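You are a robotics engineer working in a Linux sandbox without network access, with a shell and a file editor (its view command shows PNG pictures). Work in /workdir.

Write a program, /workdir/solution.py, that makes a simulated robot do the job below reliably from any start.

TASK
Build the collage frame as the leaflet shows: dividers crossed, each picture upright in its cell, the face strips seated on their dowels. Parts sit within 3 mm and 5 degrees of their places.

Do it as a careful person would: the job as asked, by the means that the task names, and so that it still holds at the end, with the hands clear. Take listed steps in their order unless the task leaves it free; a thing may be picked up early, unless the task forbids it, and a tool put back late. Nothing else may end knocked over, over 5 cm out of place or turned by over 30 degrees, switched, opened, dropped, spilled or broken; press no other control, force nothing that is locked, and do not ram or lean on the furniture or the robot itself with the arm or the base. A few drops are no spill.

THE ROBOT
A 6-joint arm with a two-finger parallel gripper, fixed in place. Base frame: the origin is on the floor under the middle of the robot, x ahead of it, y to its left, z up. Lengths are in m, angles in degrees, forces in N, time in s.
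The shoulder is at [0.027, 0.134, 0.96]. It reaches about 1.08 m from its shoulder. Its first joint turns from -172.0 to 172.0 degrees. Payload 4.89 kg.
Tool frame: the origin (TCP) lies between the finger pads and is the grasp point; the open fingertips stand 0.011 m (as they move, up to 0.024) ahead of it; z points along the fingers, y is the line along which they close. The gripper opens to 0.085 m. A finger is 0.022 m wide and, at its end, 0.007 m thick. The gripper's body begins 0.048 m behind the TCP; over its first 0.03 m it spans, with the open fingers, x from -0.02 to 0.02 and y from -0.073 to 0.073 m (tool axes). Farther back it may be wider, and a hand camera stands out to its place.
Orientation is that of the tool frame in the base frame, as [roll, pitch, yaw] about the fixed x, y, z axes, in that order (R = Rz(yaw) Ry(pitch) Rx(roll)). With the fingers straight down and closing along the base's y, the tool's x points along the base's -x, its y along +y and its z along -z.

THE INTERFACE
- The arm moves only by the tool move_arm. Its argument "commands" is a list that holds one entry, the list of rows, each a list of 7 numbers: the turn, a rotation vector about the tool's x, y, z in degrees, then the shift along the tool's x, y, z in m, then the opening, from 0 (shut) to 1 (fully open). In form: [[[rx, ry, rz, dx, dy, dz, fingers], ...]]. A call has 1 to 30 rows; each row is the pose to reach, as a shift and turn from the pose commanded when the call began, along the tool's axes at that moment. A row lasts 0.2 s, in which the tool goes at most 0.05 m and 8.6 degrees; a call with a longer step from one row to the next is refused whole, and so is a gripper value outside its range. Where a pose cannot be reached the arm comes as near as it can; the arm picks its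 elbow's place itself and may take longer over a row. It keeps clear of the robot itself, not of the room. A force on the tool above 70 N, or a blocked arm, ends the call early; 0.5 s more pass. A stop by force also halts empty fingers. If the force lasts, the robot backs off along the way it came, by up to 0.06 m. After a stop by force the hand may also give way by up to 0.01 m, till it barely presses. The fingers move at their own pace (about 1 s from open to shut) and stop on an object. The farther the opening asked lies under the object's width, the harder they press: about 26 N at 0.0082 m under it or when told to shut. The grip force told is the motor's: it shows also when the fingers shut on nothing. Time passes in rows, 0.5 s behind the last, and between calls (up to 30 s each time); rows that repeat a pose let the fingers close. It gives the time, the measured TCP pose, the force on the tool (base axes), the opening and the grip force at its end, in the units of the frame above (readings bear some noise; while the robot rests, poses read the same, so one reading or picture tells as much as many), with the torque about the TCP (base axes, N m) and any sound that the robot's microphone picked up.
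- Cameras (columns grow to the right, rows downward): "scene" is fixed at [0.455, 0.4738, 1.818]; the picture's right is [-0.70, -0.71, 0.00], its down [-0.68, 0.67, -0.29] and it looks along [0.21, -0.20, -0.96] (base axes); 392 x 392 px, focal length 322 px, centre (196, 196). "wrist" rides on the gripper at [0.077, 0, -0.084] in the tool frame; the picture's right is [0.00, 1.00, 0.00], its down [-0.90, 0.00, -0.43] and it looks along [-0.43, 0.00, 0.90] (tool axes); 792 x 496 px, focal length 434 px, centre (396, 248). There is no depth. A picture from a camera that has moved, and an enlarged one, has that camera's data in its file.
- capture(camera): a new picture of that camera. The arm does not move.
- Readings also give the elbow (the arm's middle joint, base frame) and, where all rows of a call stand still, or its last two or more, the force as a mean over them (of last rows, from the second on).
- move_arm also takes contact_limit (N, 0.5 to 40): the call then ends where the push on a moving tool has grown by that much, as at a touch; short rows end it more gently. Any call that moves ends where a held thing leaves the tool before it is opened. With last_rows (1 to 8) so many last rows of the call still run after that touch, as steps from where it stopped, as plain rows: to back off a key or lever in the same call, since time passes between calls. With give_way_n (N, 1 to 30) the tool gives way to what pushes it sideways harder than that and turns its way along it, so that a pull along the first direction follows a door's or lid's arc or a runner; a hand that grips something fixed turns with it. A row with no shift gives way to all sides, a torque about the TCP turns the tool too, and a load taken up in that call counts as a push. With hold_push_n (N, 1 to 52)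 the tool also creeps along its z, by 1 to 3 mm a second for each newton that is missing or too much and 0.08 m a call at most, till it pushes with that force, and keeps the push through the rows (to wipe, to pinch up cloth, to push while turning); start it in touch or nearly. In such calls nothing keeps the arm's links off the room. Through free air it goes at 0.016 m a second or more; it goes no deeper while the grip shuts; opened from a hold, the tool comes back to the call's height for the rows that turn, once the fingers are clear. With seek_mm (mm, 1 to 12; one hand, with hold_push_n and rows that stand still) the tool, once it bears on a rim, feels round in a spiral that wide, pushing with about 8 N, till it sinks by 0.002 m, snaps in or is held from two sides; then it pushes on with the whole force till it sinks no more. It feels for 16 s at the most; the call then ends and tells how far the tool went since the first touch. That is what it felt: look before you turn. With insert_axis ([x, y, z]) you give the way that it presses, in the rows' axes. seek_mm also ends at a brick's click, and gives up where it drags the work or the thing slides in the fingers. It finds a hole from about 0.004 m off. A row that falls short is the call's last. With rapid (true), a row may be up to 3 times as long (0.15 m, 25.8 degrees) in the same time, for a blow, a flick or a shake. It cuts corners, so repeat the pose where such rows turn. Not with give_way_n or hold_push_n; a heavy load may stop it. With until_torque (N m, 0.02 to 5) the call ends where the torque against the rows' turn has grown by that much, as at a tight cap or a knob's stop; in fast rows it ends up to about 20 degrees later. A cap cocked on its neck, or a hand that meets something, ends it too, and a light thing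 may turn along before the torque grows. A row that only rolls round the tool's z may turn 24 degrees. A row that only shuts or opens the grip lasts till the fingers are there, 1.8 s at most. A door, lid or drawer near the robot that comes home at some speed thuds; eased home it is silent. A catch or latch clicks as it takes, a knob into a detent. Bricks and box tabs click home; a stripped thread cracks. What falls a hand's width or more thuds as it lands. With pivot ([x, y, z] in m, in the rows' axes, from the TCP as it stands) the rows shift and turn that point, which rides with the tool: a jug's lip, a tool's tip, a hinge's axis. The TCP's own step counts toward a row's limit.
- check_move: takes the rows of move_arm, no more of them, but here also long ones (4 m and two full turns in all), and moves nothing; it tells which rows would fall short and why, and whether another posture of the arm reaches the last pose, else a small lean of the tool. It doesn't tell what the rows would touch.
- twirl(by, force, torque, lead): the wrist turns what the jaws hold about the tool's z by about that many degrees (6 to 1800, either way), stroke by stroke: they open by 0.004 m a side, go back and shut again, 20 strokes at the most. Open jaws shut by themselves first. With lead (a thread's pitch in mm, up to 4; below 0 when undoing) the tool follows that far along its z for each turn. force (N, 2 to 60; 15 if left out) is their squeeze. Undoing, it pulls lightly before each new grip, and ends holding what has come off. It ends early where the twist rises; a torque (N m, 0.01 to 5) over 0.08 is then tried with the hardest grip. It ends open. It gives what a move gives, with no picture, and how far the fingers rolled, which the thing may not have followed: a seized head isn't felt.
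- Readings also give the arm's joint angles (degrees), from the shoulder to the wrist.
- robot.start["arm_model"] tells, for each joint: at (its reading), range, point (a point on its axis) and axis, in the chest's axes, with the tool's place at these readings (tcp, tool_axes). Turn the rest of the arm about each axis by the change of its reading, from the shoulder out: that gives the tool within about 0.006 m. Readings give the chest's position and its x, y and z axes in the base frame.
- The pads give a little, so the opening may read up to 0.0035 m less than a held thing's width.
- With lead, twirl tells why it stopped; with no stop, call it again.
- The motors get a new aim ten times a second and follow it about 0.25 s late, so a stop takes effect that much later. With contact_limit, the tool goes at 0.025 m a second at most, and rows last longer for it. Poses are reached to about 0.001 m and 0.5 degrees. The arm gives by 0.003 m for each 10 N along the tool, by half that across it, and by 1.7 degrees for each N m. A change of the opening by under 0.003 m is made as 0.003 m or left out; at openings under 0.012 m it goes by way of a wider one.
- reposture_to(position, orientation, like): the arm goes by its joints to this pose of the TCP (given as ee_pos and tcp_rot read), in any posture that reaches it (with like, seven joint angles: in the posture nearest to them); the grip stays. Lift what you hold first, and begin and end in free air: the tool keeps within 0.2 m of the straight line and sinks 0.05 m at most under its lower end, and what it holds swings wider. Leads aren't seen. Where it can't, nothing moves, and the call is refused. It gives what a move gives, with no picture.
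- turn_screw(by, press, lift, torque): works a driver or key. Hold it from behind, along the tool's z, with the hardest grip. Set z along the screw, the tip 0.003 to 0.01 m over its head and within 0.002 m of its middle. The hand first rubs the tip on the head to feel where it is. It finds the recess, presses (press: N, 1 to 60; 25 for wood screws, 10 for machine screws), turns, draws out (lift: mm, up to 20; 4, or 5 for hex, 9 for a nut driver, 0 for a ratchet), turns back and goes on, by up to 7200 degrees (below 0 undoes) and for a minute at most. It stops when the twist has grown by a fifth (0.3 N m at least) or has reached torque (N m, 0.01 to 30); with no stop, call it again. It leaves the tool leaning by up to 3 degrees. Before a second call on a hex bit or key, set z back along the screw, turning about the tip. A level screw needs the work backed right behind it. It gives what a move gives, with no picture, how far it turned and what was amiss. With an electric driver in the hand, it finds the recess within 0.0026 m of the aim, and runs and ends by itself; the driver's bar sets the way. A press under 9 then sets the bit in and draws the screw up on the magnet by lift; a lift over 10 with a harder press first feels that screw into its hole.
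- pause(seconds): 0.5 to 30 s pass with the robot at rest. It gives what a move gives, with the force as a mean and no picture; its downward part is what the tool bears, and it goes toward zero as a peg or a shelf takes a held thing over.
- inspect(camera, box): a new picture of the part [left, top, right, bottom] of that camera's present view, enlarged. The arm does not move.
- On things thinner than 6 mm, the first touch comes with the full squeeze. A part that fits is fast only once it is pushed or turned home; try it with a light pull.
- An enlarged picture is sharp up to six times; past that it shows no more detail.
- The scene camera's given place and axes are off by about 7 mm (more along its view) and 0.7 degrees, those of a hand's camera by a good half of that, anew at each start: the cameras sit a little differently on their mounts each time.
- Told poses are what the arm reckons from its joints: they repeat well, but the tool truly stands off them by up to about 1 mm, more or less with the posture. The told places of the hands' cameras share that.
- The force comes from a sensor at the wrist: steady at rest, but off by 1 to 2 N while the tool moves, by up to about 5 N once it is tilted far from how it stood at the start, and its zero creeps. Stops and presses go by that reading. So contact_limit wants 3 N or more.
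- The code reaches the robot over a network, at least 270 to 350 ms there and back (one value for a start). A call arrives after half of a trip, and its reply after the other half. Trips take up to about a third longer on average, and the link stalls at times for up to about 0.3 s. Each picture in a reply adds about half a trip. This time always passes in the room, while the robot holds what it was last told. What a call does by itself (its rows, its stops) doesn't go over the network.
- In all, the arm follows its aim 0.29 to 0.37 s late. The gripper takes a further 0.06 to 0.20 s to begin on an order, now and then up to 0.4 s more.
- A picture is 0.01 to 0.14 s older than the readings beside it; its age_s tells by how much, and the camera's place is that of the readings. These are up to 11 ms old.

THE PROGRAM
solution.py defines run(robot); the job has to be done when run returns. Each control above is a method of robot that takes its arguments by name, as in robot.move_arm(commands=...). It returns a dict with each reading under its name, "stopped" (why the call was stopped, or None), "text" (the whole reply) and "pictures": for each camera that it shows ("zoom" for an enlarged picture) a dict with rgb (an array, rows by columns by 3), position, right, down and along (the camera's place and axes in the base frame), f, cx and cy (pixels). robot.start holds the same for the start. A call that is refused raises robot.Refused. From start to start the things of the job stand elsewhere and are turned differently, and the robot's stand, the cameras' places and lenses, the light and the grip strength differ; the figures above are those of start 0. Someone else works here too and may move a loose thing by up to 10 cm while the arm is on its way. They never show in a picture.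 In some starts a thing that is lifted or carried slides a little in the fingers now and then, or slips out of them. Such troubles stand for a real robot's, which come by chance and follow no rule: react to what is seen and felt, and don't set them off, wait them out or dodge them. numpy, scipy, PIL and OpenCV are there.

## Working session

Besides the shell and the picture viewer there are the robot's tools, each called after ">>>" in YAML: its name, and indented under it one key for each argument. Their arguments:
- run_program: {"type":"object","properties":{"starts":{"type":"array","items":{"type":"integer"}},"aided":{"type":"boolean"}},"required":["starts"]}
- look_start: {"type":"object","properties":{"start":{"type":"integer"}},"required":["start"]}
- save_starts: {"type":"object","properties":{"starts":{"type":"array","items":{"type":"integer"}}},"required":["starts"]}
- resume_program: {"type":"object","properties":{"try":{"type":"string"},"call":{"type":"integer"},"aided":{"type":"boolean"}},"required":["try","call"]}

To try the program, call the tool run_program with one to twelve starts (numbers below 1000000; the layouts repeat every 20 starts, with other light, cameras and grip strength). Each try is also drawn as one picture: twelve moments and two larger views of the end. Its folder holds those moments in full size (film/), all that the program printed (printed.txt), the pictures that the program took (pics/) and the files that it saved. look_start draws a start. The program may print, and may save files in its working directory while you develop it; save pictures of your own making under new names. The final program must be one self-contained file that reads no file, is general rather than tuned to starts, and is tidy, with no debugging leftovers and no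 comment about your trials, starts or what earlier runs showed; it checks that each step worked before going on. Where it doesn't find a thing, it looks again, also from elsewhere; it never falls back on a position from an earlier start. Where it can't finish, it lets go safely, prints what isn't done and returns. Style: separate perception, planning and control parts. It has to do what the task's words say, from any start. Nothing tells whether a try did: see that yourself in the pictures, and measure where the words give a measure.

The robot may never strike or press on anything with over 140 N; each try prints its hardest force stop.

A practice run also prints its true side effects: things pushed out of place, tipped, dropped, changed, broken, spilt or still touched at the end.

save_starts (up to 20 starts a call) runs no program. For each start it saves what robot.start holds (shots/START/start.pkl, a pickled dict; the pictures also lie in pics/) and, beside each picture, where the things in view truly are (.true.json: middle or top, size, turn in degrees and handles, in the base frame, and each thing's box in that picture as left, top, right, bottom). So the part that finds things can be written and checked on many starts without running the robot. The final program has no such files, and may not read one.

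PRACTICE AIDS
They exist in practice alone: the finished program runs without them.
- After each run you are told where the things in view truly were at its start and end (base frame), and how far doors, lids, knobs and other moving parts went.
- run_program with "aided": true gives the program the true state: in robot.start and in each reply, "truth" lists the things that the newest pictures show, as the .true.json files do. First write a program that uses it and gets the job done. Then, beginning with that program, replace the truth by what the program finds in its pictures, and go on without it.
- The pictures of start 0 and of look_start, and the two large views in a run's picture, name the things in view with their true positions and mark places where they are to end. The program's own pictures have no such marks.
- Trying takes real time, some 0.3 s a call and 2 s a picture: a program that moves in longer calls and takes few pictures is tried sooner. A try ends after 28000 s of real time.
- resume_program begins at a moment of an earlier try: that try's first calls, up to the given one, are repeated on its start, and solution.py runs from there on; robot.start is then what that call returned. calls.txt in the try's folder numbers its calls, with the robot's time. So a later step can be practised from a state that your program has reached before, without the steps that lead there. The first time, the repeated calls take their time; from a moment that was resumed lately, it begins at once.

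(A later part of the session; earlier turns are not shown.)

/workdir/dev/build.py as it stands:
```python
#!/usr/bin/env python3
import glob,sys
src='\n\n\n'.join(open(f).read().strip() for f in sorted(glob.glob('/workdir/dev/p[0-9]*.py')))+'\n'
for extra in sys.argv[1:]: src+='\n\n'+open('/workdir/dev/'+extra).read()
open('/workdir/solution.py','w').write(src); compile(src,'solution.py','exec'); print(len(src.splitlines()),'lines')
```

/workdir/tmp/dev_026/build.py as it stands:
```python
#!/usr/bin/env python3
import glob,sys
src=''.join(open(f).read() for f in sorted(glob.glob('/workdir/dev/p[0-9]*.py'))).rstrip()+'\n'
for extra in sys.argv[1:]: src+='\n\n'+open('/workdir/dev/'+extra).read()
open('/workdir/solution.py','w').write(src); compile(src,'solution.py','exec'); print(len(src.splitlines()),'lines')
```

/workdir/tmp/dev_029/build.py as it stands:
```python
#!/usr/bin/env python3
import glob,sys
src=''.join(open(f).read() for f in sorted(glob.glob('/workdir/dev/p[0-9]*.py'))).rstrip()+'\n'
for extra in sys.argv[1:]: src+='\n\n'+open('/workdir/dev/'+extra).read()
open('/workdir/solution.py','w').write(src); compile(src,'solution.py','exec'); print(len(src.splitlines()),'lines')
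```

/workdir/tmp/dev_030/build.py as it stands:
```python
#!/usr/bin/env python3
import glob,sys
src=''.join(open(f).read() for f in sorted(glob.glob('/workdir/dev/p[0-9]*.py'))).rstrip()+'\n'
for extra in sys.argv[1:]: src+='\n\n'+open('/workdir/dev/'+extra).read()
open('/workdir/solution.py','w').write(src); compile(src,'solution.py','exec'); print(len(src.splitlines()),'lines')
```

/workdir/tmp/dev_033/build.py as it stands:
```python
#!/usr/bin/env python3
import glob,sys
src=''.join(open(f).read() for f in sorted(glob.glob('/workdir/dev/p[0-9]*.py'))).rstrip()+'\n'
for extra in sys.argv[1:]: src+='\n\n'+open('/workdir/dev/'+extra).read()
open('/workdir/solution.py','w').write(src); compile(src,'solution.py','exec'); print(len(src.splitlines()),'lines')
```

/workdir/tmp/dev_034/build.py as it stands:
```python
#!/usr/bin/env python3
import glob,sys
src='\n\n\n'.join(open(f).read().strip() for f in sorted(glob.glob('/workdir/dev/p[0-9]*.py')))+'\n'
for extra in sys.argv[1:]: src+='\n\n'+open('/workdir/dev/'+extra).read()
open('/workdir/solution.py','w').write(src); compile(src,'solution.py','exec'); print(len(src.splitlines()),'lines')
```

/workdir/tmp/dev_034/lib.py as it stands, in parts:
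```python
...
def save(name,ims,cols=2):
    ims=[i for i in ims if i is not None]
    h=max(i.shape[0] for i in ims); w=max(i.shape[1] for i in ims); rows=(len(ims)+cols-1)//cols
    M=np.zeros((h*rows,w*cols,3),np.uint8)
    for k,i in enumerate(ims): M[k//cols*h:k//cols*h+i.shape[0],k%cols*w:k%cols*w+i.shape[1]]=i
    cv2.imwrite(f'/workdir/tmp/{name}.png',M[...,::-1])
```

```bash
cd /workdir && python3 dev/build.py && wc -l solution.py && awk '{ if (length($0)>m) m=length($0) } END {print m}' solution.py && python3 -c "import ast,sys; ast.parse(open('solution.py').read()); print('ok')" && grep -n "open(\|pickle\|truth\|imwrite\|save" solution.py | head; cp solution.py tmp/solution_final_b.py; head -40 solution.py
```

```text
2148 lines
2148 solution.py
130
ok
"""Builds the collage frame: crossed dividers, nine picture blocks and four face strips.

Perception  finds the case by its dowel holes, calibrates the hand camera on them, and finds
            and tracks the parts by fitting the edges of their shapes to the pictures.
Planning    chooses viewpoints, grasps and routes that keep hand and load clear of the bench,
            and ways to turn over a part that does not lie upright.
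Control     follows the leaflet's steps. Each part is measured where it lies, again in the
            fingers, lowered in under a force limit, and then checked in its seat.
"""

import itertools
from contextlib import suppress
from dataclasses import dataclass, field, replace
from functools import cached_property, lru_cache

import cv2
import numpy as np
from scipy import ndimage
from scipy.optimize import least_squares
from scipy.spatial import ConvexHull
from scipy.spatial.transform import Rotation


# ======================================================================================
# Poses (4 x 4 matrices)
# ======================================================================================

X, Y, Z = np.eye(3)


def unit(v):
    return v / np.maximum(np.linalg.norm(v, axis=-1, keepdims=True), 1e-12)


def pose(rotation=None, position=(0.0, 0.0, 0.0)):
    result = np.eye(4)
    if rotation is not None:
        result[:3, :3] = rotation
    result[:3, 3] = position
    return result
```

```bash
cd /workdir; ls runs | tail -20
```

```text
035_start221
035_start225
035_start230
035_start233
035_start235
035_start238
035_start242
036_start244
036_start246
036_start247
036_start249
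036_start254
036_start257
037_start244
038_start244
039_start244
040_start263
040_start264
040_start267
040_start268
```

>>> run_program:
  starts: [304,308,312,316,318,303,311]

```text
start 304: the program ran to its end; ended at 1279 s after 580 calls; force stops 0; side effects: none; picture: runs/041_start304/film.png
truly, at the start (base frame, m): long divider middle [0.525, 0.218, 0.756], turned -90.0 degrees; long divider middle [0.485, 0.218, 0.756], turned -90.0 degrees; short divider middle [0.515, 0.498, 0.756], turned -90.0 degrees; short divider middle [0.48, 0.498, 0.756], turned -90.0 degrees; picture block middle [0.458, -0.065, 0.756], turned -114.0 degrees; picture block middle [0.734, -0.067, 0.758], turned 165.0 degrees; picture block middle [0.561, -0.046, 0.758], turned 106.0 degrees; picture block middle [0.808, -0.169, 0.755], turned -121.0 degrees; picture block middle [0.492, -0.142, 0.758], turned -173.0 degrees; picture block middle [0.628, 0.05, 0.758], turned -27.0 degrees; picture block middle [0.64, -0.08, 0.758], turned 161.0 degrees; picture block middle [0.656, -0.162, 0.758], turned 122.0 degrees; picture block middle [0.521, -0.222, 0.756], turned 137.0 degrees; long face strip middle [0.665, 0.406, 0.764], turned 0.0 degrees; short face strip middle [0.665, 0.474, 0.764], turned 0.0 degrees; long face strip middle [0.648, 0.657, 0.761], turned -29.0 degrees
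truly, at the end (base frame, m): long divider middle [0.641, 0.218, 0.762], turned -90.0 degrees; long divider middle [0.69, 0.218, 0.762], turned -90.0 degrees; short divider middle [0.665, 0.249, 0.762], turned -180.0 degrees; short divider middle [0.665, 0.188, 0.762], turned -180.0 degrees; picture block middle [0.714, 0.28, 0.764], turned -90.0 degrees; picture block middle [0.714, 0.219, 0.764], turned -90.0 degrees; picture block middle [0.715, 0.157, 0.764], turned -90.0 degrees; picture block middle [0.665, 0.279, 0.764], turned -90.0 degrees; picture block middle [0.666, 0.219, 0.764], turned -90.0 degrees; picture block middle [0.665, 0.156, 0.764], turned -90.0 degrees; picture block middle [0.615, 0.28, 0.764], turned -90.0 degrees; picture block middle [0.616, 0.218, 0.764], turned -90.0 degrees; picture block middle [0.615, 0.158, 0.764], turned -90.0 degrees; long face strip middle [0.752, 0.218, 0.773], turned 90.0 degrees; short face strip middle [0.665, 0.113, 0.773], turned 0.0 degrees; long face strip middle [0.578, 0.218, 0.773], turned -90.0 degrees
teal picture: the part slipped out of the fingers
The frame is built.

start 308: the program ran to its end; ended at 1372 s after 602 calls; force stops 0; side effects: none; picture: runs/041_start308/film.png
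truly, at the start (base frame, m): long divider middle [0.675, 0.118, 0.756], turned -90.0 degrees; long divider middle [0.635, 0.118, 0.756], turned -90.0 degrees; short divider middle [0.665, 0.398, 0.756], turned -90.0 degrees; short divider middle [0.619, 0.346, 0.756], turned 76.0 degrees; picture block middle [0.6, -0.241, 0.754], turned 94.0 degrees; picture block middle [0.619, -0.077, 0.758], turned 57.0 degrees; picture block middle [0.69, -0.167, 0.758], turned -90.0 degrees; picture block middle [0.831, -0.285, 0.758], turned 140.0 degrees; picture block middle [0.69, -0.262, 0.758], turned -90.0 degrees; picture block middle [0.95, -0.195, 0.757], turned 76.0 degrees; picture block middle [0.786, -0.167, 0.758], turned 125.0 degrees; picture block middle [0.804, -0.075, 0.758], turned -21.0 degrees; picture block middle [0.905, -0.094, 0.758], turned 19.0 degrees; long face strip middle [0.815, 0.306, 0.764], turned 0.0 degrees; short face strip middle [0.815, 0.374, 0.764], turned 0.0 degrees; long face strip middle [0.815, 0.51, 0.764], turned 0.0 degrees
truly, at the end (base frame, m): long divider middle [0.791, 0.118, 0.762], turned -90.0 degrees; long divider middle [0.84, 0.118, 0.762], turned -90.0 degrees; short divider middle [0.815, 0.088, 0.762], turned -180.0 degrees; short divider middle [0.815, 0.149, 0.762], turned 0.0 degrees; picture block middle [0.864, 0.179, 0.764], turned -90.0 degrees; picture block middle [0.864, 0.118, 0.764], turned -90.0 degrees; picture block middle [0.864, 0.058, 0.764], turned -90.0 degrees; picture block middle [0.816, 0.18, 0.764], turned -90.0 degrees; picture block middle [0.815, 0.119, 0.764], turned -90.0 degrees; picture block middle [0.815, 0.057, 0.764], turned -90.0 degrees; picture block middle [0.767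, 0.179, 0.764], turned -90.0 degrees; picture block middle [0.765, 0.119, 0.764], turned -90.0 degrees; picture block middle [0.765, 0.056, 0.764], turned -90.0 degrees; long face strip middle [0.903, 0.118, 0.773], turned 90.0 degrees; short face strip middle [0.815, 0.013, 0.773], turned 0.0 degrees; long face strip middle [0.728, 0.118, 0.773], turned -90.0 degrees
brown picture: the part slipped out of the fingers
The frame is built.

start 312: the program ran to its end; ended at 1340 s after 619 calls; force stops 0; side effects: none; picture: runs/041_start312/film.png
truly, at the start (base frame, m): long divider middle [0.525, 0.168, 0.756], turned -90.0 degrees; long divider middle [0.485, 0.168, 0.756], turned -90.0 degrees; short divider middle [0.687, 0.61, 0.742], turned -178.0 degrees; short divider middle [0.48, 0.448, 0.756], turned -90.0 degrees; picture block middle [0.63, -0.212, 0.758], turned -90.0 degrees; picture block middle [0.802, -0.104, 0.756], turned -117.0 degrees; picture block middle [0.609, -0.124, 0.758], turned 110.0 degrees; picture block middle [0.741, -0.001, 0.758], turned -63.0 degrees; picture block middle [0.506, -0.2, 0.758], turned 86.0 degrees; picture block middle [0.63, -0.022, 0.758], turned -90.0 degrees; picture block middle [0.453, -0.037, 0.755], turned -103.0 degrees; picture block middle [0.556, -0.023, 0.758], turned 145.0 degrees; picture block middle [0.699, -0.145, 0.758], turned -175.0 degrees; long face strip middle [0.665, 0.356, 0.764], turned 0.0 degrees; short face strip middle [0.665, 0.424, 0.764], turned 0.0 degrees; long face strip middle [0.665, 0.56, 0.764], turned 0.0 degrees
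truly, at the end (base frame, m): long divider middle [0.641, 0.168, 0.762], turned -90.0 degrees; long divider middle [0.69, 0.168, 0.762], turned -90.0 degrees; short divider middle [0.665, 0.199, 0.762], turned 0.0 degrees; short divider middle [0.665, 0.137, 0.762], turned -180.0 degrees; picture block middle [0.714, 0.23, 0.764], turned -90.0 degrees; picture block middle [0.715, 0.168, 0.764], turned -90.0 degrees; picture block middle [0.714, 0.107, 0.764], turned -90.0 degrees; picture block middle [0.665, 0.229, 0.764], turned -90.0 degrees; picture block middle [0.665, 0.168, 0.764], turned -90.0 degrees; picture block middle [0.665, 0.107, 0.764], turned -90.0 degrees; picture block middle [0.616, 0.23, 0.764], turned -90.0 degrees; picture block middle [0.615, 0.169, 0.764], turned -90.0 degrees; picture block middle [0.615, 0.107, 0.764], turned -90.0 degrees; long face strip middle [0.752, 0.168, 0.773], turned 90.0 degrees; short face strip middle [0.665, 0.063, 0.773], turned 0.0 degrees; long face strip middle [0.578, 0.168, 0.773], turned -90.0 degrees
pink picture: the part slipped out of the fingers
The frame is built.

start 316: the program ran to its end; ended at 1548 s after 670 calls; force stops 0; side effects: none; picture: runs/041_start316/film.png
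truly, at the start (base frame, m): long divider middle [0.575, 0.218, 0.756], turned -90.0 degrees; long divider middle [0.494, 0.256, 0.746], turned 77.0 degrees; short divider middle [0.565, 0.498, 0.756], turned -90.0 degrees; short divider middle [0.5, 0.435, 0.748], turned 70.0 degrees; picture block middle [0.6, -0.08, 0.758], turned -31.0 degrees; picture block middle [0.82, 0.02, 0.758], turned -3.0 degrees; picture block middle [0.857, -0.058, 0.756], turned -123.0 degrees; picture block middle [0.7, -0.218, 0.757], turned 109.0 degrees; picture block middle [0.508, -0.034, 0.756], turned -62.0 degrees; picture block middle [0.735, 0.052, 0.758], turned -166.0 degrees; picture block middle [0.686, -0.082, 0.758], turned 80.0 degrees; picture block middle [0.505, 0.068, 0.756], turned 100.0 degrees; picture block middle [0.776, -0.165, 0.758], turned -76.0 degrees; long face strip middle [0.715, 0.406, 0.764], turned 0.0 degrees; short face strip middle [0.715, 0.474, 0.764], turned 0.0 degrees; long face strip middle [0.64, 0.628, 0.764], turned 10.0 degrees
truly, at the end (base frame, m): long divider middle [0.606, 0.216, 0.751], turned -90.0 degrees; long divider middle [0.494, 0.256, 0.746], turned 77.0 degrees; short divider middle [0.565, 0.498, 0.756], turned -90.0 degrees; short divider middle [0.5, 0.435, 0.748], turned 70.0 degrees; picture block middle [0.6, -0.08, 0.758], turned -31.0 degrees; picture block middle [0.82, 0.02, 0.758], turned -3.0 degrees; picture block middle [0.857, -0.058, 0.756], turned -123.0 degrees; picture block middle [0.7, -0.218, 0.757], turned 109.0 degrees; picture block middle [0.508, -0.034, 0.756], turned -62.0 degrees; picture block middle [0.735, 0.052, 0.758], turned -166.0 degrees; picture block middle [0.686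, -0.082, 0.758], turned 80.0 degrees; picture block middle [0.505, 0.068, 0.756], turned 100.0 degrees; picture block middle [0.776, -0.165, 0.758], turned -76.0 degrees; long face strip middle [0.715, 0.406, 0.764], turned 0.0 degrees; short face strip middle [0.715, 0.474, 0.764], turned 0.0 degrees; long face strip middle [0.64, 0.628, 0.764], turned 10.0 degrees
long divider: the part slipped out of the fingers
long divider: found no way to take the long divider
long divider: found no way to take the long divider
long divider: found no way to take the long divider
long divider: found no way to take the long divider
long divider: found no way to take the long divider
long divider: found no way to take the long divider
long divider: found no way to take the long divider
long divider: found no way to take the long divider
long divider: found no way to take the long divider
long divider: found no way to take the long divider
long divider: found no way to take the long divider
long divider: found no way to take the long divider
long divider: found no way to take the long divider
long divider: found no way to take the long divider
long divider: found no way to take the long divider
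long divider: found no way to take the long divider
long divider: found no way to take the long divider
long divider: found no way to take the long divider
long divider: found no way to take the long divider
long divider: found no way to take the long divider
long divider: found no way to take the long divider
long divider: found no way to take the long divider
long divider: found no way to take the long divider
long divider: found no way to take the long divider
long divider: found no way to take the long divider
long divider: found no way to take the long divider
long divider: found no way to take the long divider
long divider: found no way to take the long divider
long divider: found no way to take the long divider
long divider: found no way to take the long divider
long divider: found no way to take the long divider
long divider: found no way to take the long divider
long divider: found no way to take the long divider
long divider: found no way to take the long divider
long divider: found no way to take the long divider
Not done: long divider, long divider, short divider, short divider, blue picture, orange picture, green picture, yellow picture, red picture, teal picture, purple picture, brown picture, pink picture, long face strip, long face strip, short face strip, short face strip

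start 318: the program ran to its end; ended at 1811 s after 802 calls; force stops 0; side effects: none; picture: runs/041_start318/film.png
truly, at the start (base frame, m): long divider middle [0.575, 0.218, 0.756], turned -90.0 degrees; long divider middle [0.498, 0.115, 0.742], turned 96.0 degrees; short divider middle [0.565, 0.498, 0.756], turned -90.0 degrees; short divider middle [0.521, 0.328, 0.756], turned -119.0 degrees; picture block middle [0.695, -0.177, 0.758], turned 88.0 degrees; picture block middle [0.774, 0.05, 0.758], turned -7.0 degrees; picture block middle [0.611, -0.063, 0.758], turned 62.0 degrees; picture block middle [0.857, -0.041, 0.756], turned -61.0 degrees; picture block middle [0.519, -0.178, 0.758], turned -93.0 degrees; picture block middle [0.531, -0.07, 0.758], turned -14.0 degrees; picture block middle [0.761, -0.102, 0.758], turned -173.0 degrees; picture block middle [0.627, 0.022, 0.758], turned -179.0 degrees; picture block middle [0.851, -0.149, 0.757], turned -144.0 degrees; long face strip middle [0.715, 0.406, 0.764], turned 0.0 degrees; short face strip middle [0.715, 0.474, 0.764], turned 0.0 degrees; long face strip middle [0.79, 0.663, 0.76], turned -153.0 degrees
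truly, at the end (base frame, m): long divider middle [0.741, 0.218, 0.762], turned -90.0 degrees; long divider middle [0.691, 0.217, 0.762], turned 90.0 degrees; short divider middle [0.716, 0.248, 0.762], turned -180.0 degrees; short divider middle [0.716, 0.186, 0.762], turned -180.0 degrees; picture block middle [0.765, 0.279, 0.764], turned -90.0 degrees; picture block middle [0.766, 0.217, 0.764], turned -90.0 degrees; picture block middle [0.765, 0.156, 0.764], turned -90.0 degrees; picture block middle [0.716, 0.279, 0.764], turned -90.0 degrees; picture block middle [0.716, 0.218, 0.764], turned -90.0 degrees; picture block middle [0.716, 0.156, 0.764], turned -90.0 degrees; picture block middle [0.667, 0.279, 0.764], turned -89.0 degrees; picture block middle [0.666, 0.218, 0.764], turned -90.0 degrees; picture block middle [0.667, 0.156, 0.764], turned -90.0 degrees; long face strip middle [0.629, 0.218, 0.773], turned -90.0 degrees; short face strip middle [0.716, 0.323, 0.773], turned 180.0 degrees; long face strip middle [0.803, 0.217, 0.773], turned 90.0 degrees
long face strip: the part slipped out of the fingers
The frame is built.

start 303: the program ran to its end; ended at 1298 s after 582 calls; force stops 0; side effects: none; picture: runs/041_start303/film.png
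truly, at the start (base frame, m): long divider middle [0.475, 0.068, 0.756], turned -90.0 degrees; long divider middle [0.435, 0.068, 0.756], turned -90.0 degrees; short divider middle [0.465, 0.348, 0.756], turned -90.0 degrees; short divider middle [0.433, 0.453, 0.756], turned -95.0 degrees; picture block middle [0.739, -0.23, 0.758], turned 68.0 degrees; picture block middle [0.728, -0.132, 0.758], turned -66.0 degrees; picture block middle [0.468, -0.07, 0.758], turned -11.0 degrees; picture block middle [0.621, -0.306, 0.758], turned -171.0 degrees; picture block middle [0.408, -0.147, 0.756], turned 173.0 degrees; picture block middle [0.553, -0.105, 0.758], turned 102.0 degrees; picture block middle [0.708, -0.316, 0.758], turned 36.0 degrees; picture block middle [0.407, -0.279, 0.756], turned -173.0 degrees; picture block middle [0.58, -0.217, 0.758], turned -90.0 degrees; long face strip middle [0.615, 0.256, 0.764], turned 0.0 degrees; short face strip middle [0.615, 0.324, 0.764], turned 0.0 degrees; long face strip middle [0.669, 0.522, 0.755], turned 177.0 degrees
truly, at the end (base frame, m): long divider middle [0.591, 0.068, 0.762], turned -90.0 degrees; long divider middle [0.641, 0.068, 0.762], turned -90.0 degrees; short divider middle [0.616, 0.037, 0.762], turned 180.0 degrees; short divider middle [0.616, 0.099, 0.762], turned -180.0 degrees; picture block middle [0.665, 0.129, 0.764], turned -90.0 degrees; picture block middle [0.665, 0.069, 0.764], turned -90.0 degrees; picture block middle [0.665, 0.007, 0.764], turned -90.0 degrees; picture block middle [0.617, 0.129, 0.764], turned -90.0 degrees; picture block middle [0.615, 0.068, 0.764], turned -90.0 degrees; picture block middle [0.617, 0.007, 0.764], turned -90.0 degrees; picture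 block middle [0.566, 0.129, 0.764], turned -90.0 degrees; picture block middle [0.567, 0.068, 0.764], turned -90.0 degrees; picture block middle [0.567, 0.006, 0.764], turned -90.0 degrees; long face strip middle [0.703, 0.068, 0.773], turned 90.0 degrees; short face strip middle [0.616, -0.037, 0.773], turned 0.0 degrees; long face strip middle [0.528, 0.068, 0.773], turned -90.0 degrees
The frame is built.

start 311: the program ran to its end; ended at 1434 s after 625 calls; force stops 0; side effects: none; picture: runs/041_start311/film.png
truly, at the start (base frame, m): long divider middle [0.758, 0.362, 0.756], turned -175.0 degrees; long divider middle [0.56, 0.314, 0.756], turned 91.0 degrees; short divider middle [0.565, 0.498, 0.756], turned -90.0 degrees; short divider middle [0.53, 0.498, 0.756], turned -90.0 degrees; picture block middle [0.86, -0.106, 0.755], turned -11.0 degrees; picture block middle [0.765, -0.095, 0.758], turned -64.0 degrees; picture block middle [0.535, -0.227, 0.755], turned 102.0 degrees; picture block middle [0.765, -0.202, 0.758], turned 45.0 degrees; picture block middle [0.656, -0.224, 0.755], turned -4.0 degrees; picture block middle [0.601, -0.08, 0.758], turned -2.0 degrees; picture block middle [0.685, 0.019, 0.758], turned -168.0 degrees; picture block middle [0.506, 0.061, 0.756], turned 179.0 degrees; picture block middle [0.518, -0.016, 0.758], turned -143.0 degrees; long face strip middle [0.715, 0.406, 0.764], turned 0.0 degrees; short face strip middle [0.715, 0.474, 0.764], turned 0.0 degrees; long face strip middle [0.681, 0.692, 0.753], turned 0.0 degrees
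truly, at the end (base frame, m): long divider middle [0.691, 0.218, 0.762], turned 90.0 degrees; long divider middle [0.74, 0.218, 0.762], turned 90.0 degrees; short divider middle [0.715, 0.187, 0.762], turned -180.0 degrees; short divider middle [0.715, 0.249, 0.762], turned -180.0 degrees; picture block middle [0.764, 0.279, 0.764], turned -90.0 degrees; picture block middle [0.764, 0.219, 0.764], turned -90.0 degrees; picture block middle [0.765, 0.157, 0.764], turned -90.0 degrees; picture block middle [0.716, 0.279, 0.764], turned -90.0 degrees; picture block middle [0.716, 0.217, 0.764], turned -90.0 degrees; picture block middle [0.716, 0.156, 0.764], turned -89.0 degrees; picture block middle [0.667, 0.28, 0.764], turned -90.0 degrees; picture block middle [0.666, 0.218, 0.764], turned -91.0 degrees; picture block middle [0.667, 0.157, 0.764], turned -90.0 degrees; long face strip middle [0.802, 0.218, 0.773], turned 90.0 degrees; short face strip middle [0.716, 0.113, 0.773], turned 0.0 degrees; long face strip middle [0.628, 0.218, 0.773], turned -90.0 degrees
The frame is built.
```

View /workdir/runs/041_start316/film.png

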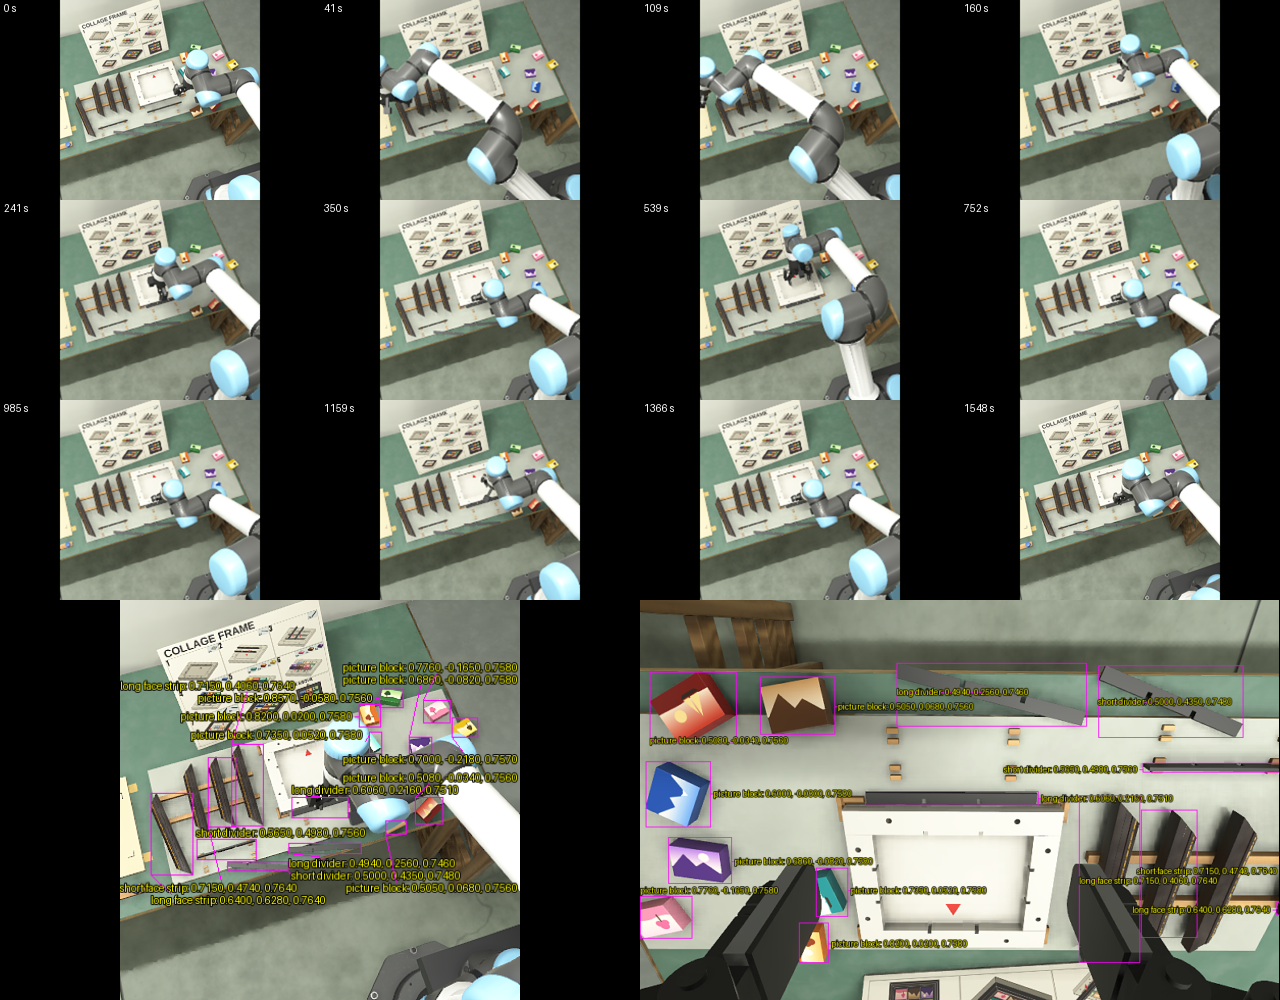

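```bash
cd /workdir; ls runs/041_start316 runs/041_start316/pics | head -120; head -80 runs/041_start316/calls.txt
```

```text
runs/041_start316:
calls.txt
film
film.png
pics
printed.txt
solution.py

runs/041_start316/pics:
000_scene.json
000_scene.png
000_wrist.json
000_wrist.png
002_wrist.json
002_wrist.png
005_wrist.json
005_wrist.png
007_wrist.json
007_wrist.png
010_wrist.json
010_wrist.png
013_wrist.json
013_wrist.png
015_wrist.json
015_wrist.png
018_wrist.json
018_wrist.png
020_wrist.json
020_wrist.png
023_wrist.json
023_wrist.png
025_wrist.json
025_wrist.png
028_wrist.json
028_wrist.png
030_wrist.json
030_wrist.png
033_wrist.json
033_wrist.png
035_wrist.json
035_wrist.png
038_wrist.json
038_wrist.png
040_wrist.json
040_wrist.png
043_wrist.json
043_wrist.png
045_wrist.json
045_wrist.png
048_wrist.json
048_wrist.png
050_wrist.json
050_wrist.png
053_wrist.json
053_wrist.png
055_wrist.json
055_wrist.png
059_wrist.json
059_wrist.png
062_wrist.json
062_wrist.png
066_wrist.json
066_wrist.png
072_wrist.json
072_wrist.png
081_wrist.json
081_wrist.png
083_wrist.json
083_wrist.png
085_wrist.json
085_wrist.png
088_wrist.json
088_wrist.png
092_wrist.json
092_wrist.png
094_wrist.json
094_wrist.png
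101_wrist.json
101_wrist.png
103_wrist.json
103_wrist.png
106_wrist.json
106_wrist.png
108_wrist.json
108_wrist.png
112_wrist.json
112_wrist.png
114_wrist.json
114_wrist.png
121_wrist.json
121_wrist.png
123_wrist.json
123_wrist.png
126_wrist.json
126_wrist.png
128_wrist.json
128_wrist.png
131_wrist.json
131_wrist.png
134_wrist.json
134_wrist.png
141_wrist.json
141_wrist.png
143_wrist.json
143_wrist.png
145_wrist.json
145_wrist.png
148_wrist.json
148_wrist.png
151_wrist.json
151_wrist.png
153_wrist.json
153_wrist.png
160_wrist.json
160_wrist.png
162_wrist.json
162_wrist.png
164_wrist.json
164_wrist.png
167_wrist.json
1 2.6 s move_arm
2 3.0 s capture
3 5.9 s move_arm
4 6.2 s capture
5 10.1 s move_arm
6 10.4 s capture
7 13.7 s move_arm
8 14.0 s capture
9 19.9 s move_arm
10 20.2 s capture
11 22.4 s move_arm
12 22.7 s capture
13 27.0 s move_arm
14 27.3 s capture
15 31.6 s move_arm
16 31.9 s capture
17 34.6 s move_arm
18 35.0 s capture
19 37.8 s move_arm
20 38.1 s capture
21 41.1 s move_arm
22 41.4 s capture
23 43.9 s move_arm
24 44.2 s capture
25 46.9 s move_arm
26 47.2 s capture
27 51.0 s move_arm
28 51.3 s capture
29 53.9 s move_arm
30 54.2 s capture
31 57.8 s move_arm
32 58.1 s capture
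33 60.6 s move_arm
34 60.9 s capture
35 63.4 s move_arm
36 63.8 s capture
37 69.7 s move_arm
38 70.0 s capture
39 72.6 s move_arm
40 72.9 s capture
41 75.3 s move_arm
42 75.6 s capture
43 77.4 s move_arm
44 77.7 s capture
45 109.4 s move_arm
46 113.4 s move_arm
47 113.9 s capture
48 116.4 s move_arm
49 116.7 s capture
50 120.8 s move_arm
51 124.0 s move_arm
52 124.3 s capture
53 125.9 s move_arm
54 129.0 s move_arm
55 131.3 s move_arm
56 133.5 s move_arm
57 133.7 s capture
58 135.9 s move_arm
59 137.8 s move_arm
60 139.6 s move_arm
61 140.7 s move_arm
62 144.3 s move_arm
63 147.7 s move_arm
64 148.0 s capture
65 150.3 s move_arm
66 150.6 s capture
67 153.9 s move_arm
68 154.2 s capture
69 159.7 s move_arm
70 159.9 s capture
71 168.1 s move_arm
72 171.1 s move_arm
73 171.4 s capture
74 173.9 s move_arm
75 174.2 s capture
76 187.4 s move_arm
77 189.5 s move_arm
78 190.7 s move_arm
79 192.2 s move_arm
80 194.5 s move_arm
```

```bash
cd /workdir && ls runs/041_start316/pics/*.png | tail -5; python3 - <<'E'
from PIL import Image
import glob
fs=sorted(glob.glob('/workdir/runs/041_start316/pics/*_wrist.png'))
sel=[f for f in fs if 59<=int(f.split('/')[-1][:3])<=134]
print([f.split('/')[-1] for f in sel])
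sel=sel[:12]
W,H=528,331
m=Image.new('RGB',(W*3,H*4))
for i,f in enumerate(sel):
    m.paste(Image.open(f).resize((W,H)),((i%3)*W,(i//3)*H))
m.save('tmp/m316.png')
E
wc -l dev/p*.py
```

```text
runs/041_start316/pics/709_wrist.png
runs/041_start316/pics/716_wrist.png
runs/041_start316/pics/718_wrist.png
runs/041_start316/pics/720_wrist.png
runs/041_start316/pics/722_wrist.png
['059_wrist.png', '062_wrist.png', '066_wrist.png', '072_wrist.png', '081_wrist.png', '083_wrist.png', '085_wrist.png', '088_wrist.png', '092_wrist.png', '094_wrist.png', '101_wrist.png', '103_wrist.png', '106_wrist.png', '108_wrist.png', '112_wrist.png', '114_wrist.png', '121_wrist.png', '123_wrist.png', '126_wrist.png', '128_wrist.png', '131_wrist.png', '134_wrist.png']
    22 dev/p0_head.py
    76 dev/p1_pose.py
   227 dev/p2_shapes.py
   141 dev/p2b_kit.py
   205 dev/p3a_view.py
   158 dev/p3b_fit.py
   289 dev/p3c_find.py
    92 dev/p3d_track.py
    64 dev/p4_kin.py
    87 dev/p4b_route.py
   259 dev/p4c_grasp.py
    87 dev/p5_arm.py
   126 dev/p6_job.py
   308 dev/p7_build.py
  2141 total
```

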